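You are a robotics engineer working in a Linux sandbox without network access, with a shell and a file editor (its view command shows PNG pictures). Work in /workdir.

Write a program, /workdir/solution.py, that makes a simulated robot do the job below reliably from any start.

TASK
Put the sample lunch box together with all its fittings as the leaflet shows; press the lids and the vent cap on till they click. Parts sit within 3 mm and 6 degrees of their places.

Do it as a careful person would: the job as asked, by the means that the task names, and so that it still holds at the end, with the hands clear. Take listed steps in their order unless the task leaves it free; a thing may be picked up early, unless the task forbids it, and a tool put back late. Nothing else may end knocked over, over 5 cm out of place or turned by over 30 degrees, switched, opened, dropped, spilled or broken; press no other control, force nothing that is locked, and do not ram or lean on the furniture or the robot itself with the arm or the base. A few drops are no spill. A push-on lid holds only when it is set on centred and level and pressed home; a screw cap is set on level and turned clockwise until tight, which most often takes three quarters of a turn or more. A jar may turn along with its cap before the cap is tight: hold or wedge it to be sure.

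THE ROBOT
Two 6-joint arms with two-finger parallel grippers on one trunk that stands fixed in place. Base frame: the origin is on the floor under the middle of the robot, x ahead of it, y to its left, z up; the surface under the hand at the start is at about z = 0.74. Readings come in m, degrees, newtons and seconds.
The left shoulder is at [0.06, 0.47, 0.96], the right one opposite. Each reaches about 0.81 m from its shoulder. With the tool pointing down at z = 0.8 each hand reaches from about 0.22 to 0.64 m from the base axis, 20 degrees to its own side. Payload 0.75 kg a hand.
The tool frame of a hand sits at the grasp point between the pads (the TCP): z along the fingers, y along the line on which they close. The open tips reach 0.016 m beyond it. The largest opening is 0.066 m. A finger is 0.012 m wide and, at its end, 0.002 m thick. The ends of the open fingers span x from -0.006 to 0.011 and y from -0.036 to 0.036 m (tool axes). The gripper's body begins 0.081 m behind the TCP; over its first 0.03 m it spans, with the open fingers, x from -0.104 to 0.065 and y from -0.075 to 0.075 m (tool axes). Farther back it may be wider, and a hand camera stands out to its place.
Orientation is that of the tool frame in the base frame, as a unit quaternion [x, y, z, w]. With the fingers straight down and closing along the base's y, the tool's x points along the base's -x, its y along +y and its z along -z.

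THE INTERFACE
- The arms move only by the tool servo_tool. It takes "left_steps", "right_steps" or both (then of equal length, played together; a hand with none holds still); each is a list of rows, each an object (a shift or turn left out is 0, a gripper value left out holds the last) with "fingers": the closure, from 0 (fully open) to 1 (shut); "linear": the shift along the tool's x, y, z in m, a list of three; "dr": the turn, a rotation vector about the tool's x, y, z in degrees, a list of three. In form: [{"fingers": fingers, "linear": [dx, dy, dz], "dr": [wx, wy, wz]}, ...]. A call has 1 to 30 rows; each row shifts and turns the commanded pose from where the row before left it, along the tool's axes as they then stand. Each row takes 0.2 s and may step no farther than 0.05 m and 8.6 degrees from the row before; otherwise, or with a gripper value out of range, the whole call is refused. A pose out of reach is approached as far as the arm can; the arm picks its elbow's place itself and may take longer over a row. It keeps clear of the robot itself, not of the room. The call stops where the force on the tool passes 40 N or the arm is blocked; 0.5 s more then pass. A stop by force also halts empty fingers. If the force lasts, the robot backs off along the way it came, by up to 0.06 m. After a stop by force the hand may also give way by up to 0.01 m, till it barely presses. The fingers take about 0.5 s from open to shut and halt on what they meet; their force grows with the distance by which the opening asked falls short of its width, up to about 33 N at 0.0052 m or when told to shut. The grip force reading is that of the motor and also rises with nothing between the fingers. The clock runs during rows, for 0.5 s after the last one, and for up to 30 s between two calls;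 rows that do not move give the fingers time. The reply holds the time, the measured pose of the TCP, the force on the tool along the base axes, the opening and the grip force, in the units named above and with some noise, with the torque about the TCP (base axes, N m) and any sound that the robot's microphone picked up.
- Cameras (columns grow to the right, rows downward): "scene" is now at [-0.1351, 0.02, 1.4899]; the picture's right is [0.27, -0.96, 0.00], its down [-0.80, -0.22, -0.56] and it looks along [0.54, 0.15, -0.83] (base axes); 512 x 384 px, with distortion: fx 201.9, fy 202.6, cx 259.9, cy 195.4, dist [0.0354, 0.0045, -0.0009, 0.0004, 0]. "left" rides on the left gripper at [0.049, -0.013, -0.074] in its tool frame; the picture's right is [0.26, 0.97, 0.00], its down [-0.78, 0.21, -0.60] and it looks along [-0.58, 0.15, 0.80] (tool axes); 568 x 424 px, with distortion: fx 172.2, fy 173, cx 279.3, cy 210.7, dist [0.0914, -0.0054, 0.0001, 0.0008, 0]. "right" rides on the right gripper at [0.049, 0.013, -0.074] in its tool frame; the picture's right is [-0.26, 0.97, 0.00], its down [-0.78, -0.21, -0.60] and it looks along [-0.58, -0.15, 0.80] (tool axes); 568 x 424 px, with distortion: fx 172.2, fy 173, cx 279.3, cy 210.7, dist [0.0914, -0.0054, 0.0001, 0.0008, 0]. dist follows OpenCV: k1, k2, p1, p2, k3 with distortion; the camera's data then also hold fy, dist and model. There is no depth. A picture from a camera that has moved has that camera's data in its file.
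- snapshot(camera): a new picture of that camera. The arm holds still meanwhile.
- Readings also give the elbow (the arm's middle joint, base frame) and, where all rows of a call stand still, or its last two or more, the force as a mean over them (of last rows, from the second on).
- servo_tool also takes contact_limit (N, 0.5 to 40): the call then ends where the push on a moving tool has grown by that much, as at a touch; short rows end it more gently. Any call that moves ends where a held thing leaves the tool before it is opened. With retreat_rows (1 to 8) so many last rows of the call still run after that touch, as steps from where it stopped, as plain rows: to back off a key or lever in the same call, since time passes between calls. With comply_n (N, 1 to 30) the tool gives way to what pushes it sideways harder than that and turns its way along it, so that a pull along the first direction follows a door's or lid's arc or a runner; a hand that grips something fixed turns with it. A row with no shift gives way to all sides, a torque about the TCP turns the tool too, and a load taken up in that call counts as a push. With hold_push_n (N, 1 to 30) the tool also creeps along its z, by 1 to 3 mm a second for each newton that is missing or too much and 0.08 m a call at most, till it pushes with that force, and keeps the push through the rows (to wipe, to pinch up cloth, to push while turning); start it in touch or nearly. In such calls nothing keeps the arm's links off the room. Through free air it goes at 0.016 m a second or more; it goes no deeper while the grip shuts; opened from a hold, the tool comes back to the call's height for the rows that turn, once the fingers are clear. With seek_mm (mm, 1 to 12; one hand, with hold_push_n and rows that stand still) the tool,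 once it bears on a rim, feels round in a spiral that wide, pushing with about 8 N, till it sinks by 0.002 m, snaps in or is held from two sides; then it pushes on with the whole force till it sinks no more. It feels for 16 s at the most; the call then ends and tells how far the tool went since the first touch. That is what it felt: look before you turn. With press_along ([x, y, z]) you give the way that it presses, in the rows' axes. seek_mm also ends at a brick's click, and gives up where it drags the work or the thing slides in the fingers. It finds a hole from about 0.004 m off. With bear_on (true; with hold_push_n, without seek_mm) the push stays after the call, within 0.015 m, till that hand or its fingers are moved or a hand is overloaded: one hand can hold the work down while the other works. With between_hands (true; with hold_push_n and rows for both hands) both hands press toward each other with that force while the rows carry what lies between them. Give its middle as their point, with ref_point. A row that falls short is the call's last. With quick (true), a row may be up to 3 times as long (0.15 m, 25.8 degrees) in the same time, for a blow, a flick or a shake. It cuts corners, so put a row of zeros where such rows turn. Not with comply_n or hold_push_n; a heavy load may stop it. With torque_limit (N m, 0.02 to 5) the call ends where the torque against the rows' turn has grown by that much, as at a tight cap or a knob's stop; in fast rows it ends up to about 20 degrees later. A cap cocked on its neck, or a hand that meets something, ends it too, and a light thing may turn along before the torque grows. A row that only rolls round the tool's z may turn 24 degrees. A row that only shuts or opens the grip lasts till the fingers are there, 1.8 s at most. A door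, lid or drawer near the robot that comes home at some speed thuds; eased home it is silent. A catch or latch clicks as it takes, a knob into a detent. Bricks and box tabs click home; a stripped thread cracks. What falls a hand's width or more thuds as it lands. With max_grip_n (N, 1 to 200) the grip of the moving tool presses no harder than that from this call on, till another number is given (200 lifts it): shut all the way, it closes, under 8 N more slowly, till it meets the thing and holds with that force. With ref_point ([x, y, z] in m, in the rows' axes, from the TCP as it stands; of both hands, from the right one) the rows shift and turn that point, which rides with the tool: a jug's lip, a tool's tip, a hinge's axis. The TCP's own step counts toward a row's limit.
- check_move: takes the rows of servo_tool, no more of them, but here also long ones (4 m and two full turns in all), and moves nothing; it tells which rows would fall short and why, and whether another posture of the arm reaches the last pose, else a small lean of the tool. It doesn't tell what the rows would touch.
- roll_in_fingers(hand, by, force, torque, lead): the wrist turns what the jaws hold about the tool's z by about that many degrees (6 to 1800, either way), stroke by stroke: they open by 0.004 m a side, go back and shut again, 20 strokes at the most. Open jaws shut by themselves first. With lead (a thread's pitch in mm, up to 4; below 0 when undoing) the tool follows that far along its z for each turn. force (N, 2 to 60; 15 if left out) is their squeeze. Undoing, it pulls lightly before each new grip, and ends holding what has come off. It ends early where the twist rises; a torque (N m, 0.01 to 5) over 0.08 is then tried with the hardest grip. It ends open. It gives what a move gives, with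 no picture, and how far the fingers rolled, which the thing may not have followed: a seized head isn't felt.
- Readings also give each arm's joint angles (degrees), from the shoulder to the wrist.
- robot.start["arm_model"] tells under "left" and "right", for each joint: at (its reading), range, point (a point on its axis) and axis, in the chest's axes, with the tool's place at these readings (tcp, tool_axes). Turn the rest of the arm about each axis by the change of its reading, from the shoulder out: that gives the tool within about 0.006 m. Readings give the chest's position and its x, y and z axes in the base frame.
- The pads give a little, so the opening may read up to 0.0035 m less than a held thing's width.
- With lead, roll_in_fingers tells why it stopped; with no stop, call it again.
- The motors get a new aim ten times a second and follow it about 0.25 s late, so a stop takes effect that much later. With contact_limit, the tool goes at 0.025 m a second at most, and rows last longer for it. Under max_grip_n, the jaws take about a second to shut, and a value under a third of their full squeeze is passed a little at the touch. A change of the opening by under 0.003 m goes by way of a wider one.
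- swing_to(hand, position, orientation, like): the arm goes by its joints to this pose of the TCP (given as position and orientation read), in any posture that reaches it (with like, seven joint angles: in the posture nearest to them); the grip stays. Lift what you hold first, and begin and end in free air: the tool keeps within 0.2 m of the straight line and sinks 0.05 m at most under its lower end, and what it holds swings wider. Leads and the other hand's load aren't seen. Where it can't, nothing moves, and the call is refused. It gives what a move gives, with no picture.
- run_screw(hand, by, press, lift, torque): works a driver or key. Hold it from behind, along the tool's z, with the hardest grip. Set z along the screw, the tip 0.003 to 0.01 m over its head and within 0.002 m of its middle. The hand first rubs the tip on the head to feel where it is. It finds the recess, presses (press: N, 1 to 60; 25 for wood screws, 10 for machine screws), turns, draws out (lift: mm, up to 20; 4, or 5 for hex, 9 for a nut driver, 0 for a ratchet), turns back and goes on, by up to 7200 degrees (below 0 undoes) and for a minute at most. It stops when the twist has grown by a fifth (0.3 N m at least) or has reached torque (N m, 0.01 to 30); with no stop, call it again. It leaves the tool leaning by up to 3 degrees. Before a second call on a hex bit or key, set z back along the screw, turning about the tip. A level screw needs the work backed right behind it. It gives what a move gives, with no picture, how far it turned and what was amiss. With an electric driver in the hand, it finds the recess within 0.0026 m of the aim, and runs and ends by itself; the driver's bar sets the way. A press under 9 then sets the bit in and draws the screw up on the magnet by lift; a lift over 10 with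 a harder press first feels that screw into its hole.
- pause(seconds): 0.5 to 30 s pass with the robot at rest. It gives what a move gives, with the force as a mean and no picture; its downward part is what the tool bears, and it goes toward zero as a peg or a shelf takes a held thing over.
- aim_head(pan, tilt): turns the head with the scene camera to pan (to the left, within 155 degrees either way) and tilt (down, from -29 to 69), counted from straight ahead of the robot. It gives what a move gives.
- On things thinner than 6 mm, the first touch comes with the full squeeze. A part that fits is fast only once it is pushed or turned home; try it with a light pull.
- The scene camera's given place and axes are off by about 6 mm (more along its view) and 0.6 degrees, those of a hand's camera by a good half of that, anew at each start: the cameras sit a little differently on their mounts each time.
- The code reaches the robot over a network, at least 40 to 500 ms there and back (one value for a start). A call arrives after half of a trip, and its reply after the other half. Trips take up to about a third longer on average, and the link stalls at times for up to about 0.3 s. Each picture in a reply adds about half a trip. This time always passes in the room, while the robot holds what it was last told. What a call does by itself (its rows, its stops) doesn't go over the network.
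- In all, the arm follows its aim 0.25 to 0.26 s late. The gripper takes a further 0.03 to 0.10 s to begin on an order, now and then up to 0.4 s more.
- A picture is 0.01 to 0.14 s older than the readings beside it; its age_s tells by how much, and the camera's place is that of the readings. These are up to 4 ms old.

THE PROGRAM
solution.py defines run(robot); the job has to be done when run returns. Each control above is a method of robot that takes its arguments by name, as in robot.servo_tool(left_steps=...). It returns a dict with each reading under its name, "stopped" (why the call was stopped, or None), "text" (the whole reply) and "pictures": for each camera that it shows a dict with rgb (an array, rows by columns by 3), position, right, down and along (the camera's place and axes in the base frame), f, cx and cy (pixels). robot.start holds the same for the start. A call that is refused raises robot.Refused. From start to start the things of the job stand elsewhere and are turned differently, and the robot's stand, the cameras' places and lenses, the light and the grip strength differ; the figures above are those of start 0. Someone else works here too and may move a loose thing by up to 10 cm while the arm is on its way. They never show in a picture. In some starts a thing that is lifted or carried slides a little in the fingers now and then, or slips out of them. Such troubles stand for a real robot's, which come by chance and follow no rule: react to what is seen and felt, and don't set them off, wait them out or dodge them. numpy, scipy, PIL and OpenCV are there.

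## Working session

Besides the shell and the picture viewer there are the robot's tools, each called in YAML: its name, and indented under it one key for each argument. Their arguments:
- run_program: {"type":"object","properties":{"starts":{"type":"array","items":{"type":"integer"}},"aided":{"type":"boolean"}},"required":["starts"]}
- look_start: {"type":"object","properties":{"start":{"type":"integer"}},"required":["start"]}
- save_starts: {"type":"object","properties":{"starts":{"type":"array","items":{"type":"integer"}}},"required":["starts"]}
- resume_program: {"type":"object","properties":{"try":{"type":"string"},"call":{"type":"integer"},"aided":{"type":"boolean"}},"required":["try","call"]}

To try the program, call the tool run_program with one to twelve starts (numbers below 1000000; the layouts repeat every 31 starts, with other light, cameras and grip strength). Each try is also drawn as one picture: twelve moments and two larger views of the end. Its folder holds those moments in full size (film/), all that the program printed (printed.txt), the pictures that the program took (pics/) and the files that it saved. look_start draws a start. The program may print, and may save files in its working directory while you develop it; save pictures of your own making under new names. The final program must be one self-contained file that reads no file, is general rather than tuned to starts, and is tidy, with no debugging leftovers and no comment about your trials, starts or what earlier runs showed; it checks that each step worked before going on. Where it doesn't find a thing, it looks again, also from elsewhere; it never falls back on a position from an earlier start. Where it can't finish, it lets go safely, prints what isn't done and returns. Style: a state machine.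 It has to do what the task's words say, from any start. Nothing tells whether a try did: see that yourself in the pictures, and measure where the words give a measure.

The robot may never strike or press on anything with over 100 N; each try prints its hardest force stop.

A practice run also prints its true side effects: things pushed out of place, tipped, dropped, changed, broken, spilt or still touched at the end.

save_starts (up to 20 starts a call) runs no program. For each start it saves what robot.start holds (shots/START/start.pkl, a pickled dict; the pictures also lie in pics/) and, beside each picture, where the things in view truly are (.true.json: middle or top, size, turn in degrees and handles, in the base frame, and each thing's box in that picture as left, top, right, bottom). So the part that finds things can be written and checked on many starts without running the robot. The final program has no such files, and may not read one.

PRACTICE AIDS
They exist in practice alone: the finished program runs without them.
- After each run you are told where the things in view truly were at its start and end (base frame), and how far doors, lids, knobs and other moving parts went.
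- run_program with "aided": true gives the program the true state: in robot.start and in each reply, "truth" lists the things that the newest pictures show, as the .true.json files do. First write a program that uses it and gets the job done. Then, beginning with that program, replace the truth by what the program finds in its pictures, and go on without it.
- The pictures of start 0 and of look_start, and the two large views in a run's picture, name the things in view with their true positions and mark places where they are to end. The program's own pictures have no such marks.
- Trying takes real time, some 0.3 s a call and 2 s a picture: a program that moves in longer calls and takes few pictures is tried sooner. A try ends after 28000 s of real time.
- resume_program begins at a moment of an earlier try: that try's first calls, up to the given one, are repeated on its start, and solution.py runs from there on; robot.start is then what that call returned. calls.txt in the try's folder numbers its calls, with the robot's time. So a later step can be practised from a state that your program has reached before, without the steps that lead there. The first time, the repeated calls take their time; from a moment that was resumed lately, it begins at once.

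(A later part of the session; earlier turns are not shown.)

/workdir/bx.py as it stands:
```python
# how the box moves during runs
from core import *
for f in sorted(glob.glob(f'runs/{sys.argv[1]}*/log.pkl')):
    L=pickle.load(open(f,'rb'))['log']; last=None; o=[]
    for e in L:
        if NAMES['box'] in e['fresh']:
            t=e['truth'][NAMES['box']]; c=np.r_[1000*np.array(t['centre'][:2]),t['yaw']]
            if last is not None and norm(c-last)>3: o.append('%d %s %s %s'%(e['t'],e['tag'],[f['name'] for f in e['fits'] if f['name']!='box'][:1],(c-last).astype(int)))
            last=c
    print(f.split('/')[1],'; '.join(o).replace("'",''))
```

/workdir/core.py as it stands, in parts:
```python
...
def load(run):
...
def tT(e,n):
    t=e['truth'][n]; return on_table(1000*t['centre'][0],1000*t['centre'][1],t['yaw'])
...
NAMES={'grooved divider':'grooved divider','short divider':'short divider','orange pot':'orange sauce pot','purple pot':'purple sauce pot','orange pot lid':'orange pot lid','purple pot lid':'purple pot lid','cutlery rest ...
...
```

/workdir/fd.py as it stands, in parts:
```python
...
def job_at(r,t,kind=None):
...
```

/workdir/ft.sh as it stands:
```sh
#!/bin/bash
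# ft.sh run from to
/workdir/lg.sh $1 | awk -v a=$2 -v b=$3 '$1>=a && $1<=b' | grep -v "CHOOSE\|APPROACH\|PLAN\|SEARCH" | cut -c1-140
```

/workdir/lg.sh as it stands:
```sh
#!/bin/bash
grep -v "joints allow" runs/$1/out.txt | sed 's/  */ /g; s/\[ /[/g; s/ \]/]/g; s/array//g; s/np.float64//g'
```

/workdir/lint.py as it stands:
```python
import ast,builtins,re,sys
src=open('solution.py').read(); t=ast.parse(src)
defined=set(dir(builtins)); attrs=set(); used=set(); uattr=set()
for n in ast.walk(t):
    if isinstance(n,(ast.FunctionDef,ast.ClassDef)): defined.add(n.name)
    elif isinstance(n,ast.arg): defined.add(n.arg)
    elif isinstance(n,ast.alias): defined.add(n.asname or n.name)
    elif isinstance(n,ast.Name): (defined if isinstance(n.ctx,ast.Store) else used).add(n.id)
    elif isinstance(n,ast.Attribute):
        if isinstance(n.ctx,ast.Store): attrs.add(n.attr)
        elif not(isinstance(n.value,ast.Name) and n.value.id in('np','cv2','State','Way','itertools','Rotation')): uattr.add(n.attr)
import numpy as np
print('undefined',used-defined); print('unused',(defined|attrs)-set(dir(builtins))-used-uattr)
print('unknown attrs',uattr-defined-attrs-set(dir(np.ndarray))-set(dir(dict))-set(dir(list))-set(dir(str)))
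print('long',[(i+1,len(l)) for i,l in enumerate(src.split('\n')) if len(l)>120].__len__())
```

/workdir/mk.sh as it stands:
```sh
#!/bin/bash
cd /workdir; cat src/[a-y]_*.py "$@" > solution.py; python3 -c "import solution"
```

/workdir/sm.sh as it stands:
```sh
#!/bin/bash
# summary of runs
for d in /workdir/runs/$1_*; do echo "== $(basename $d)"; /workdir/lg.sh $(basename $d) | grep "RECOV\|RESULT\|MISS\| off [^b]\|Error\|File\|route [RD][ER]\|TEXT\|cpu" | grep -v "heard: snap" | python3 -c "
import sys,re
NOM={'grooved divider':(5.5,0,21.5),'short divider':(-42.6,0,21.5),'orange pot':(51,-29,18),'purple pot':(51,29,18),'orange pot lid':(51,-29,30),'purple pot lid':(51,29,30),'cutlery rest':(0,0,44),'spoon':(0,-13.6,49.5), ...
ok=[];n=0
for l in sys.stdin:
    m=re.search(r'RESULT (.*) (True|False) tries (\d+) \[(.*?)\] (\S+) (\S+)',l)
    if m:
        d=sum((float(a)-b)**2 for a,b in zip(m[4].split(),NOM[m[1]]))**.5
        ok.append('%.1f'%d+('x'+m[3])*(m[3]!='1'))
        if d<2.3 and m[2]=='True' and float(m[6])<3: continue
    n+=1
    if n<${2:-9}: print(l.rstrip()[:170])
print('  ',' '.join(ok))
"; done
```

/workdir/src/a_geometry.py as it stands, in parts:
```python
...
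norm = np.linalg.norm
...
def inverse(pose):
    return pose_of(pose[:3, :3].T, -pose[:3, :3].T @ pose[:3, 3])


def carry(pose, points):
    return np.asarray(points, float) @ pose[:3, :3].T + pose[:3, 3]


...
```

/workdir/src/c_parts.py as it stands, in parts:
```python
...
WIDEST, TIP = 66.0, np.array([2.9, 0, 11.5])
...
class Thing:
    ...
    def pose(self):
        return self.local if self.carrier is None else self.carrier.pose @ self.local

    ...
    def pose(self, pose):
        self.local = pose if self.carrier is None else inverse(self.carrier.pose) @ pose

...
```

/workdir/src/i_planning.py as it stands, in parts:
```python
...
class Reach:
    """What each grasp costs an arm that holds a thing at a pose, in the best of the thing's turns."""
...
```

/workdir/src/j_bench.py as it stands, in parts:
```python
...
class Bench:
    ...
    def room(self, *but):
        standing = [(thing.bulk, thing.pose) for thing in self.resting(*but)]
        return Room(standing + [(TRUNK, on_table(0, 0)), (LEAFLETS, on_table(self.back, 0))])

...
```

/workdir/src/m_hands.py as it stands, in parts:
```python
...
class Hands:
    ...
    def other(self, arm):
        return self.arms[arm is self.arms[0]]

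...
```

run_program:
  starts: [66,71,72,73,74,75,76,77,78,79,83,85]
  aided: true

```text
start 66: the program ran to its end; ended at 1127 s after 574 calls; force stops 0; side effects: none; picture: runs/027_start66/film.png
truly, at the start (base frame, m): sample lunch box middle [0.521, 0.064, 0.771], turned -95.0 degrees; grooved divider middle [0.368, 0.284, 0.748], turned -89.0 degrees; short divider middle [0.434, 0.253, 0.762], turned -61.0 degrees; orange sauce pot middle [0.418, -0.079, 0.754], turned -70.0 degrees; purple sauce pot middle [0.348, -0.076, 0.754], turned -2.0 degrees; cutlery rest middle [0.637, 0.321, 0.744], turned -64.0 degrees; thick spoon middle [0.363, 0.072, 0.746], turned -81.0 degrees; thick fork middle [0.417, 0.038, 0.746], turned -93.0 degrees; orange pot lid middle [0.598, -0.124, 0.746], turned -133.0 degrees; purple pot lid middle [0.419, -0.193, 0.746], turned 80.0 degrees; lunch box lid middle [0.67, 0.06, 0.757], turned -90.0 degrees; vent cap middle [0.485, -0.086, 0.748], turned 18.0 degrees; two numeral middle [0.435, -0.267, 0.78], turned -90.0 degrees; seven numeral middle [0.435, -0.323, 0.78], turned -90.0 degrees; divider holder middle [0.453, 0.263, 0.748], turned -61.0 degrees; yuan sign middle [0.515, -0.267, 0.78], turned -90.0 degrees
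truly, at the end (base frame, m): sample lunch box middle [0.519, 0.065, 0.771], turned -92.0 degrees; grooved divider middle [0.519, 0.06, 0.761], turned -2.0 degrees; orange sauce pot middle [0.488, 0.016, 0.758], turned -12.0 degrees; cutlery rest middle [0.519, 0.066, 0.783], turned -92.0 degrees; thick spoon middle [0.504, 0.067, 0.789], turned -92.0 degrees; thick fork middle [0.533, 0.066, 0.789], turned -93.0 degrees; orange pot lid middle [0.488, 0.016, 0.77], turned -17.0 degrees; purple pot lid middle [0.546, 0.012, 0.77], turned 137.0 degrees; lunch box lid middle [0.519, 0.065, 0.813], turned -92.0 degrees; vent cap middle [0.519, 0.065, 0.83], turned 85.0 degrees; numeral rail middle [0.4, -0.51, 0.758], turned -90.0 degrees; seven numeral middle [0.435, -0.323, 0.78], turned -90.0 degrees; two numeral middle [0.435, -0.267, 0.78], turned -90.0 degrees; price stand base middle [0.525, -0.51, 0.751], turned -90.0 degrees; nine numeral middle [0.515, -0.323, 0.78], turned -90.0 degrees; lantern roof middle [0.455, 0.66, 0.775], turned -90.0 degrees
The lunch box is put together.

start 71: the program ran to its end; ended at 1077 s after 528 calls; force stops 0; side effects: none; picture: runs/027_start71/film.png
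truly, at the start (base frame, m): sample lunch box middle [0.463, 0.067, 0.771], turned -101.0 degrees; grooved divider middle [0.283, 0.111, 0.744], turned 87.0 degrees; short divider middle [0.355, 0.27, 0.762], turned -90.0 degrees; orange sauce pot middle [0.525, -0.081, 0.754], turned 92.0 degrees; purple sauce pot middle [0.301, -0.119, 0.754], turned 89.0 degrees; cutlery rest middle [0.558, 0.281, 0.744], turned 158.0 degrees; thick spoon middle [0.355, 0.019, 0.746], turned -89.0 degrees; thick fork middle [0.297, 0.362, 0.746], turned 93.0 degrees; orange pot lid middle [0.434, -0.078, 0.746], turned 171.0 degrees; purple pot lid middle [0.618, -0.116, 0.746], turned 105.0 degrees; lunch box lid middle [0.62, 0.06, 0.757], turned -90.0 degrees; vent cap middle [0.455, -0.169, 0.748], turned -124.0 degrees; divider holder middle [0.377, 0.271, 0.748], turned -90.0 degrees; two numeral middle [0.385, -0.267, 0.78], turned -90.0 degrees; seven numeral middle [0.385, -0.323, 0.78], turned -90.0 degrees; yuan sign middle [0.465, -0.267, 0.78], turned -90.0 degrees
truly, at the end (base frame, m): sample lunch box middle [0.467, 0.058, 0.771], turned -101.0 degrees; grooved divider middle [0.466, 0.053, 0.761], turned -11.0 degrees; cutlery rest middle [0.466, 0.058, 0.783], turned 79.0 degrees; thick spoon middle [0.453, 0.06, 0.789], turned -100.0 degrees; thick fork middle [0.479, 0.056, 0.789], turned -101.0 degrees; orange pot lid middle [0.429, 0.014, 0.77], turned 28.0 degrees; purple pot lid middle [0.486, 0.003, 0.77], turned 136.0 degrees; lunch box lid middle [0.467, 0.058, 0.813], turned -100.0 degrees; vent cap middle [0.467, 0.058, 0.83], turned -35.0 degrees; numeral rail middle [0.35, -0.51, 0.758], turned -90.0 degrees; seven numeral middle [0.385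, -0.323, 0.78], turned -90.0 degrees; price stand base middle [0.475, -0.51, 0.751], turned -90.0 degrees; nine numeral middle [0.465, -0.323, 0.78], turned -90.0 degrees; yellow pane middle [0.532, 0.605, 0.811], turned -90.0 degrees; two numeral middle [0.385, -0.267, 0.78], turned -90.0 degrees; lantern roof middle [0.405, 0.66, 0.775], turned -90.0 degrees
The lunch box is put together.

start 72: the program ran to its end; ended at 968 s after 532 calls; force stops 0; side effects: none; picture: runs/027_start72/film.png
truly, at the start (base frame, m): sample lunch box middle [0.43, 0.01, 0.771], turned -90.0 degrees; grooved divider middle [0.36, 0.273, 0.744], turned 147.0 degrees; short divider middle [0.265, 0.202, 0.762], turned -90.0 degrees; orange sauce pot middle [0.327, -0.226, 0.754], turned 76.0 degrees; purple sauce pot middle [0.567, -0.145, 0.754], turned 19.0 degrees; cutlery rest middle [0.539, 0.248, 0.744], turned -78.0 degrees; thick spoon middle [0.249, -0.016, 0.746], turned -89.0 degrees; thick fork middle [0.315, -0.006, 0.746], turned -88.0 degrees; orange pot lid middle [0.32, -0.149, 0.746], turned 73.0 degrees; purple pot lid middle [0.574, -0.257, 0.746], turned -53.0 degrees; lunch box lid middle [0.57, 0.01, 0.757], turned -90.0 degrees; vent cap middle [0.437, -0.146, 0.748], turned -14.0 degrees; two numeral middle [0.335, -0.317, 0.78], turned -90.0 degrees; yuan sign middle [0.415, -0.317, 0.78], turned -90.0 degrees; divider holder middle [0.287, 0.202, 0.748], turned -90.0 degrees; seven numeral middle [0.335, -0.373, 0.78], turned -90.0 degrees
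truly, at the end (base frame, m): sample lunch box middle [0.431, 0.007, 0.771], turned -89.0 degrees; grooved divider middle [0.432, 0.001, 0.761], turned 1.0 degrees; orange sauce pot middle [0.403, -0.045, 0.758], turned 169.0 degrees; cutlery rest middle [0.431, 0.006, 0.783], turned -89.0 degrees; thick spoon middle [0.418, 0.006, 0.789], turned -89.0 degrees; thick fork middle [0.446, 0.007, 0.789], turned -90.0 degrees; orange pot lid middle [0.403, -0.045, 0.77], turned -101.0 degrees; purple pot lid middle [0.462, -0.043, 0.77], turned -42.0 degrees; lunch box lid middle [0.431, 0.007, 0.813], turned -88.0 degrees; vent cap middle [0.431, 0.007, 0.83], turned 38.0 degrees; seven numeral middle [0.335, -0.373, 0.78], turned -90.0 degrees; yellow pane middle [0.481, 0.555, 0.811], turned -90.0 degrees; nine numeral middle [0.415, -0.373, 0.78], turned -90.0 degrees; numeral rail middle [0.3, -0.56, 0.758], turned -90.0 degrees; two numeral middle [0.335, -0.317, 0.78], turned -90.0 degrees; yellow pane middle [0.523, 0.555, 0.811], turned -90.0 degrees
The lunch box is put together.

start 73: the program ran to its end; ended at 842 s after 426 calls; force stops 0; side effects: none; picture: runs/027_start73/film.png
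truly, at the start (base frame, m): sample lunch box middle [0.424, 0.125, 0.771], turned -93.0 degrees; grooved divider middle [0.376, 0.332, 0.762], turned 88.0 degrees; short divider middle [0.335, 0.333, 0.762], turned -92.0 degrees; orange sauce pot middle [0.414, -0.094, 0.754], turned -159.0 degrees; purple sauce pot middle [0.353, -0.022, 0.754], turned 41.0 degrees; cutlery rest middle [0.527, 0.333, 0.744], turned 146.0 degrees; thick spoon middle [0.257, 0.097, 0.746], turned -84.0 degrees; thick fork middle [0.323, 0.164, 0.746], turned -86.0 degrees; orange pot lid middle [0.484, -0.065, 0.746], turned -110.0 degrees; purple pot lid middle [0.555, -0.028, 0.746], turned -134.0 degrees; lunch box lid middle [0.574, 0.13, 0.757], turned -89.0 degrees; vent cap middle [0.484, -0.141, 0.748], turned 153.0 degrees; divider holder middle [0.357, 0.332, 0.748], turned -92.0 degrees; two numeral middle [0.335, -0.217, 0.78], turned -90.0 degrees; yuan sign middle [0.415, -0.217, 0.78], turned -90.0 degrees; seven numeral middle [0.335, -0.273, 0.78], turned -90.0 degrees
truly, at the end (base frame, m): sample lunch box middle [0.437, 0.116, 0.771], turned -90.0 degrees; grooved divider middle [0.437, 0.111, 0.761], turned 0.0 degrees; orange sauce pot middle [0.407, 0.065, 0.758], turned 117.0 degrees; cutlery rest middle [0.437, 0.116, 0.783], turned -90.0 degrees; thick spoon middle [0.424, 0.117, 0.789], turned -90.0 degrees; thick fork middle [0.451, 0.117, 0.789], turned -90.0 degrees; orange pot lid middle [0.407, 0.065, 0.77], turned 154.0 degrees; purple pot lid middle [0.465, 0.066, 0.77], turned 50.0 degrees; lunch box lid middle [0.437, 0.116, 0.813], turned -90.0 degrees; vent cap middle [0.437, 0.116, 0.83], turned -118.0 degrees; numeral rail middle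 [0.3, -0.46, 0.758], turned -90.0 degrees; price stand base middle [0.425, -0.46, 0.751], turned -90.0 degrees; divider holder middle [0.354, 0.333, 0.748], turned -92.0 degrees; seven numeral middle [0.335, -0.273, 0.78], turned -90.0 degrees; yellow pane middle [0.482, 0.655, 0.811], turned -90.0 degrees; nine numeral middle [0.415, -0.273, 0.78], turned -90.0 degrees
The lunch box is put together.

start 74: the program ran to its end; ended at 964 s after 491 calls; force stops 0; side effects: none; picture: runs/027_start74/film.png
truly, at the start (base frame, m): sample lunch box middle [0.469, 0.001, 0.771], turned -93.0 degrees; grooved divider middle [0.555, 0.143, 0.744], turned 5.0 degrees; short divider middle [0.345, 0.214, 0.762], turned -75.0 degrees; orange sauce pot middle [0.541, -0.146, 0.754], turned 89.0 degrees; purple sauce pot middle [0.339, -0.211, 0.754], turned -165.0 degrees; cutlery rest middle [0.537, 0.292, 0.744], turned 58.0 degrees; thick spoon middle [0.306, 0.05, 0.746], turned -97.0 degrees; thick fork middle [0.363, 0.005, 0.746], turned -90.0 degrees; orange pot lid middle [0.63, -0.229, 0.746], turned 109.0 degrees; purple pot lid middle [0.321, -0.116, 0.746], turned -131.0 degrees; lunch box lid middle [0.62, 0.01, 0.757], turned -90.0 degrees; vent cap middle [0.465, -0.161, 0.748], turned -44.0 degrees; two numeral middle [0.385, -0.317, 0.78], turned -90.0 degrees; yuan sign middle [0.465, -0.317, 0.78], turned -90.0 degrees; seven numeral middle [0.385, -0.373, 0.78], turned -90.0 degrees; nine numeral middle [0.465, -0.373, 0.78], turned -90.0 degrees
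truly, at the end (base frame, m): sample lunch box middle [0.472, 0.0, 0.771], turned -93.0 degrees; grooved divider middle [0.472, -0.006, 0.761], turned -3.0 degrees; cutlery rest middle [0.472, 0.0, 0.783], turned -93.0 degrees; thick spoon middle [0.46, 0.0, 0.789], turned -93.0 degrees; thick fork middle [0.487, 0.0, 0.789], turned -93.0 degrees; orange pot lid middle [0.441, -0.049, 0.77], turned 76.0 degrees; purple pot lid middle [0.499, -0.052, 0.77], turned 35.0 degrees; lunch box lid middle [0.472, 0.0, 0.813], turned -93.0 degrees; vent cap middle [0.472, 0.0, 0.83], turned 33.0 degrees; seven numeral middle [0.385, -0.373, 0.78], turned -90.0 degrees; numeral rail middle [0.35, -0.56, 0.758], turned -90.0 degrees; nine numeral middle [0.465, -0.373, 0.78], turned -90.0 degrees; two numeral middle [0.385, -0.317, 0.78], turned -90.0 degrees; yellow pane middle [0.532, 0.555, 0.811], turned -90.0 degrees; lantern roof middle [0.405, 0.61, 0.775], turned -90.0 degrees; price stand base middle [0.475, -0.56, 0.751], turned -90.0 degrees
The lunch box is put together.

start 75: the program ran to its end; ended at 835 s after 425 calls; force stops 0; side effects: none; picture: runs/027_start75/film.png
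truly, at the start (base frame, m): sample lunch box middle [0.48, 0.06, 0.771], turned -90.0 degrees; grooved divider middle [0.335, 0.291, 0.744], turned -92.0 degrees; short divider middle [0.389, 0.27, 0.762], turned -88.0 degrees; orange sauce pot middle [0.369, -0.143, 0.754], turned 136.0 degrees; purple sauce pot middle [0.677, -0.105, 0.754], turned 107.0 degrees; cutlery rest middle [0.619, 0.266, 0.744], turned 138.0 degrees; thick spoon middle [0.332, 0.04, 0.746], turned -90.0 degrees; thick fork middle [0.374, 0.068, 0.746], turned -87.0 degrees; orange pot lid middle [0.46, -0.153, 0.746], turned -52.0 degrees; purple pot lid middle [0.593, -0.094, 0.746], turned -21.0 degrees; lunch box lid middle [0.645, 0.062, 0.757], turned -90.0 degrees; vent cap middle [0.351, -0.068, 0.748], turned -171.0 degrees; two numeral middle [0.385, -0.267, 0.78], turned -90.0 degrees; yuan sign middle [0.465, -0.267, 0.78], turned -90.0 degrees; divider holder middle [0.411, 0.271, 0.748], turned -88.0 degrees; seven numeral middle [0.385, -0.323, 0.78], turned -90.0 degrees
truly, at the end (base frame, m): sample lunch box middle [0.481, 0.054, 0.771], turned -89.0 degrees; grooved divider middle [0.482, 0.049, 0.761], turned 1.0 degrees; purple sauce pot middle [0.512, 0.004, 0.758], turned 69.0 degrees; cutlery rest middle [0.481, 0.053, 0.783], turned 91.0 degrees; thick spoon middle [0.466, 0.055, 0.789], turned -89.0 degrees; thick fork middle [0.495, 0.053, 0.789], turned -89.0 degrees; orange pot lid middle [0.454, 0.003, 0.77], turned -172.0 degrees; purple pot lid middle [0.512, 0.004, 0.77], turned -80.0 degrees; lunch box lid middle [0.481, 0.054, 0.813], turned -89.0 degrees; vent cap middle [0.481, 0.054, 0.83], turned 140.0 degrees; numeral rail middle [0.35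, -0.51, 0.758], turned -90.0 degrees; seven numeral middle [0.385, -0.323, 0.78], turned -90.0 degrees; price stand base middle [0.475, -0.51, 0.751], turned -90.0 degrees; nine numeral middle [0.465, -0.323, 0.78], turned -90.0 degrees; yellow pane middle [0.532, 0.605, 0.811], turned -90.0 degrees; two numeral middle [0.385, -0.267, 0.78], turned -90.0 degrees
The lunch box is put together.

start 76: the program ran to its end; ended at 1195 s after 529 calls; force stops 0; side effects: none; picture: runs/027_start76/film.png
truly, at the start (base frame, m): sample lunch box middle [0.48, 0.01, 0.771], turned -90.0 degrees; grooved divider middle [0.64, 0.242, 0.744], turned -120.0 degrees; short divider middle [0.322, 0.192, 0.762], turned -97.0 degrees; orange sauce pot middle [0.49, -0.212, 0.754], turned 146.0 degrees; purple sauce pot middle [0.318, -0.219, 0.754], turned -18.0 degrees; cutlery rest middle [0.501, 0.28, 0.744], turned -65.0 degrees; thick spoon middle [0.316, 0.028, 0.746], turned -84.0 degrees; thick fork middle [0.374, 0.02, 0.746], turned -79.0 degrees; orange pot lid middle [0.569, -0.176, 0.746], turned -173.0 degrees; purple pot lid middle [0.402, -0.164, 0.746], turned -97.0 degrees; lunch box lid middle [0.62, 0.01, 0.757], turned -90.0 degrees; vent cap middle [0.409, -0.252, 0.748], turned 44.0 degrees; divider holder middle [0.344, 0.19, 0.748], turned -97.0 degrees; two numeral middle [0.385, -0.317, 0.78], turned -90.0 degrees; yuan sign middle [0.465, -0.317, 0.78], turned -90.0 degrees; seven numeral middle [0.385, -0.373, 0.78], turned -90.0 degrees
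truly, at the end (base frame, m): sample lunch box middle [0.484, 0.009, 0.771], turned -89.0 degrees; grooved divider middle [0.485, 0.004, 0.761], turned 1.0 degrees; orange sauce pot middle [0.456, -0.042, 0.758], turned -44.0 degrees; cutlery rest middle [0.484, 0.01, 0.783], turned -89.0 degrees; thick spoon middle [0.471, 0.009, 0.789], turned -89.0 degrees; thick fork middle [0.498, 0.009, 0.789], turned -88.0 degrees; orange pot lid middle [0.456, -0.042, 0.77], turned 147.0 degrees; purple pot lid middle [0.514, -0.04, 0.77], turned -46.0 degrees; lunch box lid middle [0.484, 0.009, 0.813], turned -89.0 degrees; vent cap middle [0.484, 0.009, 0.83], turned -134.0 degrees; seven numeral middle [0.385, -0.373, 0.78], turned -90.0 degrees; numeral rail middle [0.35, -0.56, 0.758], turned -90.0 degrees; nine numeral middle [0.465, -0.373, 0.78], turned -90.0 degrees; two numeral middle [0.385, -0.317, 0.78], turned -90.0 degrees; yellow pane middle [0.532, 0.555, 0.811], turned -90.0 degrees; lantern roof middle [0.405, 0.61, 0.775], turned -90.0 degrees
The lunch box is put together.

start 77: the program ran to its end; ended at 811 s after 437 calls; force stops 0; side effects: none; picture: runs/027_start77/film.png
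truly, at the start (base frame, m): sample lunch box middle [0.41, -0.006, 0.771], turned -88.0 degrees; grooved divider middle [0.401, 0.169, 0.744], turned 83.0 degrees; short divider middle [0.261, 0.187, 0.762], turned -89.0 degrees; orange sauce pot middle [0.296, -0.111, 0.754], turned -62.0 degrees; purple sauce pot middle [0.305, -0.199, 0.754], turned -138.0 degrees; cutlery rest middle [0.545, 0.162, 0.744], turned 2.0 degrees; thick spoon middle [0.445, -0.193, 0.746], turned -10.0 degrees; thick fork middle [0.459, 0.28, 0.746], turned 156.0 degrees; orange pot lid middle [0.292, -0.039, 0.746], turned 159.0 degrees; purple pot lid middle [0.561, -0.197, 0.746], turned -134.0 degrees; lunch box lid middle [0.583, 0.01, 0.757], turned -91.0 degrees; vent cap middle [0.232, -0.216, 0.748], turned 145.0 degrees; two numeral middle [0.335, -0.317, 0.78], turned -90.0 degrees; yuan sign middle [0.415, -0.317, 0.78], turned -90.0 degrees; seven numeral middle [0.335, -0.373, 0.78], turned -90.0 degrees; nine numeral middle [0.415, -0.373, 0.78], turned -90.0 degrees
truly, at the end (base frame, m): sample lunch box middle [0.413, -0.008, 0.771], turned -88.0 degrees; grooved divider middle [0.413, -0.014, 0.761], turned 2.0 degrees; orange sauce pot middle [0.386, -0.059, 0.758], turned -30.0 degrees; cutlery rest middle [0.413, -0.009, 0.783], turned -88.0 degrees; thick spoon middle [0.399, -0.009, 0.789], turned -88.0 degrees; thick fork middle [0.427, -0.008, 0.789], turned -89.0 degrees; orange pot lid middle [0.386, -0.059, 0.77], turned 161.0 degrees; purple pot lid middle [0.444, -0.058, 0.77], turned 167.0 degrees; lunch box lid middle [0.413, -0.008, 0.813], turned -88.0 degrees; vent cap middle [0.413, -0.008, 0.83], turned 96.0 degrees; seven numeral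 middle [0.335, -0.373, 0.78], turned -90.0 degrees; yellow pane middle [0.482, 0.555, 0.811], turned -90.0 degrees; nine numeral middle [0.415, -0.373, 0.78], turned -90.0 degrees; numeral rail middle [0.3, -0.56, 0.758], turned -90.0 degrees; two numeral middle [0.335, -0.317, 0.78], turned -90.0 degrees; yellow pane middle [0.523, 0.555, 0.811], turned -90.0 degrees
The lunch box is put together.

start 78: the program ran to its end; ended at 1028 s after 593 calls; force stops 0; side effects: none; picture: runs/027_start78/film.png
truly, at the start (base frame, m): sample lunch box middle [0.474, 0.018, 0.771], turned -95.0 degrees; grooved divider middle [0.518, 0.264, 0.744], turned -14.0 degrees; short divider middle [0.332, 0.223, 0.762], turned -88.0 degrees; orange sauce pot middle [0.367, -0.069, 0.754], turned -94.0 degrees; purple sauce pot middle [0.323, -0.246, 0.754], turned -90.0 degrees; cutlery rest middle [0.532, 0.186, 0.744], turned -2.0 degrees; thick spoon middle [0.299, 0.006, 0.746], turned -89.0 degrees; thick fork middle [0.369, 0.056, 0.746], turned -89.0 degrees; orange pot lid middle [0.616, -0.185, 0.746], turned 61.0 degrees; purple pot lid middle [0.438, -0.157, 0.746], turned -76.0 degrees; lunch box lid middle [0.64, 0.014, 0.757], turned 83.0 degrees; vent cap middle [0.35, -0.152, 0.748], turned -129.0 degrees; two numeral middle [0.385, -0.317, 0.78], turned -90.0 degrees; yuan sign middle [0.465, -0.317, 0.78], turned -90.0 degrees; seven numeral middle [0.385, -0.373, 0.78], turned -90.0 degrees; nine numeral middle [0.465, -0.373, 0.78], turned -90.0 degrees
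truly, at the end (base frame, m): sample lunch box middle [0.485, 0.006, 0.771], turned -94.0 degrees; grooved divider middle [0.484, 0.001, 0.761], turned -4.0 degrees; cutlery rest middle [0.485, 0.006, 0.783], turned -94.0 degrees; thick spoon middle [0.471, 0.006, 0.789], turned -94.0 degrees; thick fork middle [0.498, 0.005, 0.789], turned -94.0 degrees; orange pot lid middle [0.452, -0.042, 0.77], turned 16.0 degrees; purple pot lid middle [0.51, -0.046, 0.77], turned 150.0 degrees; lunch box lid middle [0.485, 0.006, 0.813], turned 86.0 degrees; vent cap middle [0.485, 0.006, 0.83], turned 131.0 degrees; seven numeral middle [0.385, -0.373, 0.78], turned -90.0 degrees; numeral rail middle [0.35, -0.56, 0.758], turned -90.0 degrees; nine numeral middle [0.465, -0.373, 0.78], turned -90.0 degrees; two numeral middle [0.385, -0.317, 0.78], turned -90.0 degrees; yellow pane middle [0.532, 0.555, 0.811], turned -90.0 degrees; lantern roof middle [0.405, 0.61, 0.775], turned -90.0 degrees; yuan sign middle [0.465, -0.317, 0.78], turned -90.0 degrees
The lunch box is put together.

start 79: the program ran to its end; ended at 1110 s after 520 calls; force stops 0; side effects: none; picture: runs/027_start79/film.png
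truly, at the start (base frame, m): sample lunch box middle [0.413, 0.103, 0.771], turned -88.0 degrees; grooved divider middle [0.226, 0.086, 0.744], turned -96.0 degrees; short divider middle [0.374, 0.292, 0.762], turned -90.0 degrees; orange sauce pot middle [0.301, 0.048, 0.754], turned -4.0 degrees; purple sauce pot middle [0.304, -0.073, 0.754], turned -57.0 degrees; cutlery rest middle [0.53, 0.323, 0.744], turned -95.0 degrees; thick spoon middle [0.294, 0.158, 0.746], turned -107.0 degrees; thick fork middle [0.559, -0.123, 0.746], turned -5.0 degrees; orange pot lid middle [0.597, -0.062, 0.746], turned 40.0 degrees; purple pot lid middle [0.384, -0.082, 0.746], turned -160.0 degrees; lunch box lid middle [0.57, 0.116, 0.757], turned -89.0 degrees; vent cap middle [0.504, -0.037, 0.748], turned -24.0 degrees; two numeral middle [0.335, -0.217, 0.78], turned -90.0 degrees; yuan sign middle [0.415, -0.217, 0.78], turned -90.0 degrees; divider holder middle [0.396, 0.292, 0.748], turned -90.0 degrees; four numeral middle [0.495, -0.217, 0.78], turned -90.0 degrees
truly, at the end (base frame, m): sample lunch box middle [0.408, 0.104, 0.771], turned -88.0 degrees; grooved divider middle [0.408, 0.099, 0.761], turned 3.0 degrees; orange sauce pot middle [0.381, 0.053, 0.758], turned 26.0 degrees; cutlery rest middle [0.408, 0.105, 0.783], turned 92.0 degrees; thick spoon middle [0.393, 0.105, 0.789], turned -87.0 degrees; thick fork middle [0.423, 0.105, 0.789], turned -88.0 degrees; orange pot lid middle [0.381, 0.053, 0.77], turned -27.0 degrees; purple pot lid middle [0.439, 0.055, 0.77], turned -127.0 degrees; lunch box lid middle [0.408, 0.104, 0.813], turned -88.0 degrees; vent cap middle [0.408, 0.104, 0.83], turned 38.0 degrees; numeral rail middle [0.3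, -0.46, 0.758], turned -90.0 degrees; price stand base middle [0.425, -0.46, 0.751], turned -90.0 degrees; yellow pane middle [0.482, 0.655, 0.811], turned -90.0 degrees; seven numeral middle [0.335, -0.273, 0.78], turned -90.0 degrees; nine numeral middle [0.415, -0.273, 0.78], turned -90.0 degrees; divider holder middle [0.395, 0.292, 0.748], turned -90.0 degrees
The lunch box is put together.

start 83: the program ran to its end; ended at 1047 s after 490 calls; force stops 0; side effects: none; picture: runs/027_start83/film.png
truly, at the start (base frame, m): sample lunch box middle [0.43, 0.06, 0.771], turned -90.0 degrees; grooved divider middle [0.236, 0.211, 0.744], turned -86.0 degrees; short divider middle [0.316, 0.256, 0.762], turned -83.0 degrees; orange sauce pot middle [0.503, -0.082, 0.754], turned -103.0 degrees; purple sauce pot middle [0.328, -0.075, 0.754], turned 163.0 degrees; cutlery rest middle [0.547, 0.274, 0.744], turned -152.0 degrees; thick spoon middle [0.252, 0.048, 0.746], turned -85.0 degrees; thick fork middle [0.321, 0.087, 0.746], turned -89.0 degrees; orange pot lid middle [0.469, -0.183, 0.746], turned -172.0 degrees; purple pot lid middle [0.612, -0.092, 0.746], turned 103.0 degrees; lunch box lid middle [0.587, 0.083, 0.757], turned -89.0 degrees; vent cap middle [0.596, -0.161, 0.748], turned 126.0 degrees; two numeral middle [0.335, -0.267, 0.78], turned -90.0 degrees; divider holder middle [0.338, 0.258, 0.748], turned -83.0 degrees; yuan sign middle [0.415, -0.267, 0.78], turned -90.0 degrees; seven numeral middle [0.335, -0.323, 0.78], turned -90.0 degrees
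truly, at the end (base frame, m): sample lunch box middle [0.436, 0.056, 0.771], turned -89.0 degrees; grooved divider middle [0.436, 0.051, 0.761], turned 1.0 degrees; orange sauce pot middle [0.407, 0.005, 0.758], turned -152.0 degrees; cutlery rest middle [0.436, 0.056, 0.783], turned 91.0 degrees; thick spoon middle [0.423, 0.056, 0.789], turned -89.0 degrees; thick fork middle [0.45, 0.055, 0.789], turned -89.0 degrees; orange pot lid middle [0.407, 0.005, 0.77], turned -173.0 degrees; purple pot lid middle [0.465, 0.006, 0.77], turned 72.0 degrees; lunch box lid middle [0.436, 0.056, 0.813], turned -89.0 degrees; vent cap middle [0.436, 0.056, 0.83], turned -155.0 degrees; numeral rail middle [0.3, -0.51, 0.758], turned -90.0 degrees; seven numeral middle [0.335, -0.323, 0.78], turned -90.0 degrees; price stand base middle [0.425, -0.51, 0.751], turned -90.0 degrees; yellow pane middle [0.482, 0.605, 0.811], turned -90.0 degrees; nine numeral middle [0.415, -0.323, 0.78], turned -90.0 degrees; yellow pane middle [0.523, 0.605, 0.811], turned -90.0 degrees
The lunch box is put together.

start 85: the program ran to its end; ended at 798 s after 426 calls; force stops 0; side effects: none; picture: runs/027_start85/film.png
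truly, at the start (base frame, m): sample lunch box middle [0.417, 0.014, 0.771], turned -88.0 degrees; grooved divider middle [0.388, 0.222, 0.762], turned 114.0 degrees; short divider middle [0.35, 0.205, 0.762], turned -66.0 degrees; orange sauce pot middle [0.311, -0.142, 0.754], turned 19.0 degrees; purple sauce pot middle [0.555, -0.23, 0.754], turned 73.0 degrees; cutlery rest middle [0.507, 0.218, 0.744], turned 87.0 degrees; thick spoon middle [0.267, -0.005, 0.746], turned 127.0 degrees; thick fork middle [0.481, -0.195, 0.746], turned -82.0 degrees; orange pot lid middle [0.378, -0.175, 0.746], turned -147.0 degrees; purple pot lid middle [0.59, -0.149, 0.746], turned 157.0 degrees; lunch box lid middle [0.573, -0.004, 0.757], turned -94.0 degrees; vent cap middle [0.236, -0.168, 0.748], turned -5.0 degrees; two numeral middle [0.335, -0.317, 0.78], turned -90.0 degrees; yuan sign middle [0.415, -0.317, 0.78], turned -90.0 degrees; seven numeral middle [0.335, -0.373, 0.78], turned -90.0 degrees; nine numeral middle [0.415, -0.373, 0.78], turned -90.0 degrees
truly, at the end (base frame, m): sample lunch box middle [0.42, 0.011, 0.771], turned -88.0 degrees; grooved divider middle [0.421, 0.005, 0.761], turned 2.0 degrees; cutlery rest middle [0.421, 0.011, 0.783], turned 92.0 degrees; thick spoon middle [0.407, 0.011, 0.789], turned -87.0 degrees; thick fork middle [0.436, 0.011, 0.789], turned -88.0 degrees; orange pot lid middle [0.393, -0.041, 0.77], turned 35.0 degrees; purple pot lid middle [0.451, -0.039, 0.77], turned 119.0 degrees; lunch box lid middle [0.42, 0.011, 0.813], turned -88.0 degrees; vent cap middle [0.42, 0.011, 0.83], turned -104.0 degrees; seven numeral middle [0.335, -0.373, 0.78], turned -90.0 degrees; yellow pane middle [0.482, 0.555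, 0.811], turned -90.0 degrees; nine numeral middle [0.415, -0.373, 0.78], turned -90.0 degrees; numeral rail middle [0.3, -0.56, 0.758], turned -90.0 degrees; two numeral middle [0.335, -0.317, 0.78], turned -90.0 degrees; yellow pane middle [0.523, 0.555, 0.811], turned -90.0 degrees; lantern roof middle [0.355, 0.61, 0.775], turned -90.0 degrees
The lunch box is put together.
```

```bash
cd /workdir; sed -i 's/\\|route \[RD\]\[ER\]//; s/if d<2.3 and m\[2\]==.True. and/if d<2.3 and/' sm.sh; ./sm.sh 027 8; python3 bx.py 027 | cut -c1-260
```

```text
== 027_start66
179 RECOVER !! the grooved divider is out of reach
284 RECOVER !! the grooved divider is not where it was
448 RECOVER !! the hands can't meet at the grooved divider
938 RESULT spoon True tries 1 [-2.2 -15.1 49.] 0.00 0 [43. 56.]
1127 cpu 303.25
   0.9 0.7 1.0 1.4 0.5 0.6x2 1.4 2.7 1.8 0.4 1.0
== 027_start71
595 RECOVER !! the orange pot lid doesn't go into its place
1077 cpu 181.87
   1.1 1.0 0.6 0.4 0.5 1.3 1.8 0.8 0.8 0.4 1.0
== 027_start72
220 RECOVER !! the hands can't meet at the grooved divider
537 RECOVER !! the orange pot lid is not where it was
840 RESULT fork False tries 1 [1. 16. 49.] 0.00 0 [43. 56.]
968 cpu 195.73
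   0.7 0.6x2 1.0 1.0 0.0 1.0 1.7 2.1 1.3 2.6 0.7 0.4 1.0
== 027_start73
452 RECOVER !! the fingers don't get down to the purple pot lid
842 cpu 147.11
   0.7 0.8 0.2 0.2 0.9 1.5x5 1.4x2 0.8 1.5 0.4 1.0
== 027_start74
679 RESULT spoon False tries 1 [-2.3 -13.1 49.] 0.00 0 [43. 56.]
708 RESULT spoon False tries 1 [-0.4 -11. 49.] -1.00 0 [43. 56.]
847 RECOVER !! the fingers don't get down to the box lid
964 cpu 158.05
   0.8 0.7 0.7 0.7 0.7x5 0.9 1.4 2.4 2.7 1.8 1.8 1.7 0.4 1.0
== 027_start75
834 cpu 161.14
   0.7 0.8 1.0 0.0 0.5 0.5 1.7 1.4 1.4 0.4 1.0
== 027_start76
672 RECOVER !! the purple pot lid is not where it was
1195 cpu 207.49
   0.7 1.5 1.0 0.0 1.4 1.0 1.0 2.0 2.0 2.0 2.0 1.2 0.4 1.0
== 027_start77
674 RESULT fork False tries 1 [-0.7 16. 49.] 0.00 0 [43. 56.]
811 cpu 154.66
   0.7 0.8 1.2 0.5 0.5 0.5 1.4x2 0.8 2.5 1.0 0.4 1.0
== 027_start78
332 RECOVER !! the short divider can't be set down as it is held
709 RESULT spoon False tries 1 [2. -14.9 49.] 0.00 0 [43. 56.]
815 RESULT fork False tries 1 [-3. 14.8 49.] 0.00 0 [43. 56.]
1028 cpu 193.52
   0.9 0.7x2 1.5x3 0.9 1.5 0.5 1.0x3 2.4 1.2 1.2 3.3 1.2 0.4 1.0x3
== 027_start79
1110 cpu 200.57
   0.7 0.9 1.3 0.9 1.6 1.7 1.0 1.7 2.3 1.7 1.5 0.4 1.0x2
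== 027_start83
328 RECOVER !! the fingers don't get down to the grooved divider
869 RECOVER !! the fork lies differently
875 RECOVER !! the fork lies differently
1046 cpu 206.06
   0.7 0.6 1.0 0.5 1.0x2 1.0 1.0 0.8 0.8 1.4 0.4 1.0
== 027_start85
628 RESULT fork False tries 1 [-2.5 13.1 49.] 0.00 0 [43. 56.]
798 cpu 137.54
   0.7 0.8 1.0 0.2 1.6 0.2 1.0 0.8 2.6 1.6 1.6 0.4 1.0
027_start66 
027_start71 400 check [orange pot] [-1 -3  1]; 703 check [orange pot lid] [-1 -3  0]
027_start72 
027_start73 473 approach [purple pot lid] [ 5 -3  0]; 580 check [purple pot lid] [ 1 -5  1]
027_start74 399 check [orange pot] [-2 -3  0]; 907 check [box lid] [-2  3  0]
027_start75 
027_start76 436 check [grooved divider] [ 3 -1  0]
027_start77 
027_start78 317 lower [short divider] [ 2 -4  1]; 325 lower [short divider] [ 2 -3  0]; 332 lower [short divider] [4 0 0]
027_start79 650 check [orange pot lid] [-1 -3  1]
027_start83 565 check [orange pot] [-3 -1  0]
027_start85 
```

```bash
cd /workdir && cat > ck.py <<'E'
# cutlery checks: seen against true, in the box's frame
from core import *
D={}
for f in sorted(glob.glob(f'runs/{sys.argv[1]}*/log.pkl')):
    for i,e in enumerate(pickle.load(open(f,'rb'))['log']):
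        F=e['fits']
        if e['tag']=='check' and len(F)>1 and F[1]['name'] in('spoon','fork'):
            n=F[1]['name']; B=inverse(F[0]['pose']); T=inverse(tT(e,NAMES['box'])); tr=lambda n:carry(T,1000*np.array(e['truth'][NAMES[n]]['centre']))[:2]
            s=carry(B@F[-1]['pose'],(.7,0,0))[:2]; D.setdefault(n,[]).append(s-tr(n))
            if norm(s-tr(n))>1.4: print(f[5:17],i,n,'seen',s,'true',tr(n),'rest',(B@F[1]['poses']['cutlery rest'])[:2,3],tr('cutlery rest'),'%.2f %.2f'%(F[0]['support'],F[-1]['support']),F[0]['count'])
np.set_printoptions(precision=2)
for n,d in D.items(): print(n,len(d),np.mean(d,0),np.std(d,0))
E
python3 ck.py 02[67]; ./ft.sh 027_start66 130 500 | grep -v "line\|grip\|loose\|tight" | cut -c1-125;  ./ft.sh 027_start72 150 225 | grep -v "line\|grip\|loose\|tight" | cut -c1-125
```

```text
026_start20/ 81 spoon seen [  1.5 -14.2] true [  3.  -14.2] rest [ 0.2 -0.2] [ 1.  -0.1] 0.88 0.70 259
026_start69/ 93 spoon seen [  0.7 -12.5] true [  0.5 -14. ] rest [-0.3 -0.2] [-0. -1.] 0.91 0.65 292
026_start70/ 93 spoon seen [  0.3 -13.8] true [  1.3 -15. ] rest [0.1 0.2] [-1. -0.] 0.87 0.56 288
027_start66/ 110 spoon seen [ -0.9 -14.5] true [ -2.2 -15.1] rest [-0.2  0. ] [-1.  -0.1] 0.82 0.66 292
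027_start76/ 85 spoon seen [  0.  -10.9] true [  1. -12.] rest [-0.3  0. ] [0. 0.] 0.91 0.69 281
spoon 39 [0.26 0.13] [0.65 0.54]
fork 32 [ 0.12 -0.09] [0.65 0.41]
179 find#21 grooved divider [132. 128. 123. 121.] err [-8.9 2. 4.9] up [0. 0.8 0.6] tilt 59
179 RECOVER !! the grooved divider is out of reach
216 find#23 grooved divider [162. 162. 147. 147.] err [-4.3 1.8 -8.] up [-0. -1. -0.1] tilt 59
216 INSPECT
252 find#25 grooved divider [133. 130. 127. 126.] err [-9. 1.9 4.7] up [0. 0.8 0.6] tilt 59
252 route DIRECT left 33.88 open 9 at [-40. 0. 29.2] tilt 51.32
277 fit#26 grooved divider 0.89 111 d [-0.5 -1.2 -1.7 -2.2 0.6 1.2] err [-6.3 0.8 -0.9] tilt 59
277 PICK
279 fit#27 grooved divider 0.75 125 d [-1. 0.8 -0.1 0.6 0.7 0.] err [-7.4 1.7 -1.] tilt 59
284 RECOVER !! the grooved divider is not where it was
297 find#29 grooved divider [188. 187. 173. 172.] err [-5.7 1.9 1.3] up [0. -1. -0.] tilt 90
297 INSPECT
330 find#31 grooved divider [160. 152. 134. 133.] err [-5.1 2.1 0.9] up [-0. -1. -0.] tilt 90
330 route RELAY left 106.06 open 45 at [40. -1.9 17.5] tilt 35.09 [372.5 -180.]
357 fit#32 grooved divider 0.99 135 d [0.2 -0.4 -0.5 -0.8 0.6 -0.2] err [-4.9 1.8 0.4] tilt 90
357 PICK
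359 fit#33 grooved divider 0.96 151 d [0.1 -0.2 0.1 -0.1 0.8 0.] err [-4.8 1.6 0.6] tilt 90
366 LAY_DOWN
380 INSPECT
402 find#37 grooved divider [153. 151. 137. 136.] err [-0.3 1.7 0.] up [0. -1. 0.] tilt 90
402 route HAND_OVER right 66.51 open 45 at [40. 0. 17.5] tilt 0.69
425 fit#38 grooved divider 0.99 114 d [-0.3 1.1 0.7 0.6 -0.3 -0.2] err [-0.7 2.8 0.7] tilt 90
425 PICK
427 fit#39 grooved divider 0.98 106 d [0.1 0.2 0.1 0.1 0.4 0.] err [-0.6 3. 0.7] tilt 90
435 HAND_OVER
448 fit#42 grooved divider 0.75 170 d [0.3 0.7 -0. 0.2 0.2 -0.1] err [-0.9 2.3 0.5] tilt 82
448 RECOVER !! the hands can't meet at the grooved divider
450 LAY_DOWN
479 find#45 grooved divider [185. 182. 170. 169.] err [-1.6 2.9 1.2] up [-0. -1. 0.] tilt 90
479 INSPECT
176 find#21 grooved divider [148. 146. 136. 135.] err [2.9 -2.9 1.5] up [-0. -1. -0.1] tilt 90
176 route HAND_OVER left 71.53 open 45 at [-40. 0. 17.5] tilt 2.90
198 fit#22 grooved divider 0.99 109 d [0.2 -0. -1.5 -1.2 1.3 -0.1] err [3.1 -2.9 -0.1] tilt 90
198 PICK
200 fit#23 grooved divider 0.99 106 d [0.1 -0.3 0.4 -0.9 0.5 0.] err [3.2 -3.2 0.3] tilt 90
207 HAND_OVER
220 fit#26 grooved divider 0.75 156 d [-0.5 1.5 -1.3 -0.6 0.9 0.4] err [0.9 -2. -0.6] tilt 99
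220 RECOVER !! the hands can't meet at the grooved divider
222 LAY_DOWN
```

```bash
cd /workdir && cat > q.py <<'E'
from fd import *
for r,t in (('027_start66',448.6),('027_start72',220.6)):
    j,_=job_at(r,t,'recover'); g=j.arm; k=j.hands.other(g); p=j.part
    print(r,g.side,'giver at',carry(inverse(p.local),TIP),inverse(p.local)[:3,2])
    for a in (k,g):
        put=Reach(a,j.bench.room(),p.goal,p.turns,p.grasps); u=np.flatnonzero(np.isfinite(put.costs))
        print('  ',a.side,len(u),sorted({(int(round(carry(p.grasps[i].pose,TIP)[0])),int(round(np.degrees(np.arcsin(p.grasps[i].pose[0,2]))))) for i in u if abs(carry(p.grasps[i].pose,TIP)[0])>20}))
E
OMP_NUM_THREADS=1 python3 q.py; ./ft.sh 027_start72 222 330 | grep "route\|RECOV\|RESULT"; ./ft.sh 027_start66 450 600 | grep "route\|RECOV\|RESULT"
```

```text
027_start66 right giver at [-39.4  -0.2  18.1] [-0.  1.  0.]
   left 67 [(-40, 0), (-40, 5), (-40, 10), (-28, 0), (-28, 5), (-28, 10), (-28, 15), (-28, 20), (-28, 25), (28, 15), (28, 20), (28, 25), (28, 30), (28, 35), (28, 40), (28, 45), (28, 50), (40, 20), (40, 25), (40, 30), (40, 35), (40, 40), (40, 45), (40, 50)]
   right 0 []
027_start72 left giver at [-36.5   0.   18.6] [ 0.  1. -0.]
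   right 76 [(-40, -5), (-40, 0), (-40, 5), (-40, 10), (-28, 0), (-28, 5), (-28, 10), (-28, 15), (-28, 20), (-28, 25), (28, 15), (28, 20), (28, 25), (28, 30), (28, 35), (28, 40), (28, 45), (28, 50), (40, 15), (40, 20), (40, 25), (40, 30), (40, 35), (40, 40), (40, 45), (40, 50)]
   left 76 [(-40, -5), (-40, 0), (-40, 5), (-40, 10), (-28, 0), (-28, 5), (-28, 10), (-28, 15), (-28, 20), (-28, 25), (28, 15), (28, 20), (28, 25), (28, 30), (28, 35), (28, 40), (28, 45), (28, 50), (40, 15), (40, 20), (40, 25), (40, 30), (40, 35), (40, 40), (40, 45), (40, 50)]
282 route HAND_OVER left 65.60 open 45 at [40. 0. 17.5] tilt 1.16
507 route HAND_OVER right 66.51 open 45 at [40. 0. 17.5] tilt 1.13
```

```bash
cd /workdir && cp -r src old/src_027 && cat exp/drop.py dr.sh && ./mk.sh && python3 lint.py | cut -c1-60 | head -50
```

```text
DROPPED=set(); RNG=None
SKIP=('grooved divider','short divider'); NODROP=('box lid',); MODES=('natural','box','side','over')
@wrapm(Job,'choose')
def _(old,j):
    for p in j.bench.parts: p.fitted|=p.name in SKIP
    return old(j)
@wrapm(Job,'finish')
def _(old,j):
    r=old(j)
    if j.part is None or any(a.load for a in j.arms): return r
    P('  !! RECOVERY GAVE UP',j.part.name); j.part.fitted=True; j.missing=None
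    for p in j.bench.parts: p.fitted|=p.base is j.part
    return State.CHOOSE
@wrapm(Job,'pick')
def _(old,j):
    global RNG
    r=old(j); a,t=j.arm,j.part
    if RNG is None: RNG=np.random.default_rng(int(abs(1e4*j.robot.start['left_position'][0])))
    if t.name in DROPPED or t.name in NODROP: return r
    DROPPED.add(t.name); mode=MODES[RNG.integers(2 if t.name=='cutlery rest' else len(MODES))]
    tilt={'natural':RNG.uniform(5,30),'box':RNG.uniform(0,20),'side':90,'over':135}[mode]; room=j.bench.room()
    if mode=='natural': at=t.middle
    elif mode=='box': at=carry(j.bench.box.pose,[RNG.uniform(-110,110),RNG.uniform(-80,80),max(t.seat[2,3]+RISE+t.shape.middle[2],95)])
    else: at=next(Planner(j.arms,j.bench,t).spots(t.grounded(SAME)))[:3,3]
    rot=Rotation.random(20000,1).as_matrix(); rot=rot[abs(angle_between(rot[:,2],t.pose[2,:3])-tilt)<8]
    for h in range(0,200,10):
        poses=np.array([shift(*at+h*Z)@pose_of(R,0)@shift(*-t.shape.middle)@inverse(t.local) for R in rot])
        c=strain(a,poses)+abs(a.angles_for(poses)[:,3])/10+np.where(room.clearance(shift(z=-12)@poses,j.hands.hull(a,60))==7,0,np.inf)
        if np.isfinite(c.min()): break
    else: return r
    j.hands.go(a,a.angles_for(poses[c.argmin()])); P('  TEXT DROP',t.name,mode,float(tilt),h); a.grip(a.hold.width+12)
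    raise Halted('dropped')
#!/bin/bash
# summary of drop runs
for d in /workdir/runs/$1_*; do echo "== $(basename $d)"; /workdir/lg.sh $(basename $d) | python3 -c "
import sys,re
o='';n=0
for l in sys.stdin:
    m=re.search(r'(\d+) TEXT DROP (.*)',l)
    if m: o+='\n'+m[1]+' '+m[2]+': ';n=0
    m=re.search(r'find#(\d+) \D+ \[(.*?)\](?: err (.*) up \[\S+ \S+ (\S+)\] tilt (\d+))?',l)
    if m and n<${2:-1}: n+=1;o+='#%s %s e%s up%s t%s '%(m[1],m[2].split()[:2],m[3],m[4],m[5])
    m=re.search(r'route (\w\w)',l)
    if m and m[1]!='DI': o+=m[1]+' '
    if 'RECOVER ' in l: o+='!'
    m=re.search(r'RESULT (.*) True tries (\d+) (\[.*?\]) (\S+) (\S+)',l)
    if m: o+=' OK '+m[3]+m[5]+' '
    if 'GAVE UP' in l: o+=' GAVEUP '
    if 'Error' in l: o+=l
print(o.replace(chr(39),''))
"; done
undefined {'trouble'}
unused {'release', 'finish', 'recover', 'inspect', 'approach
unknown attrs {'as_quat', 'default_rng', 'snapshot', 'servo_
long 15
```

```bash
cd /workdir && ./mk.sh exp/common.py exp/log.py exp/drop.py && echo ok
```

```text
ok
```

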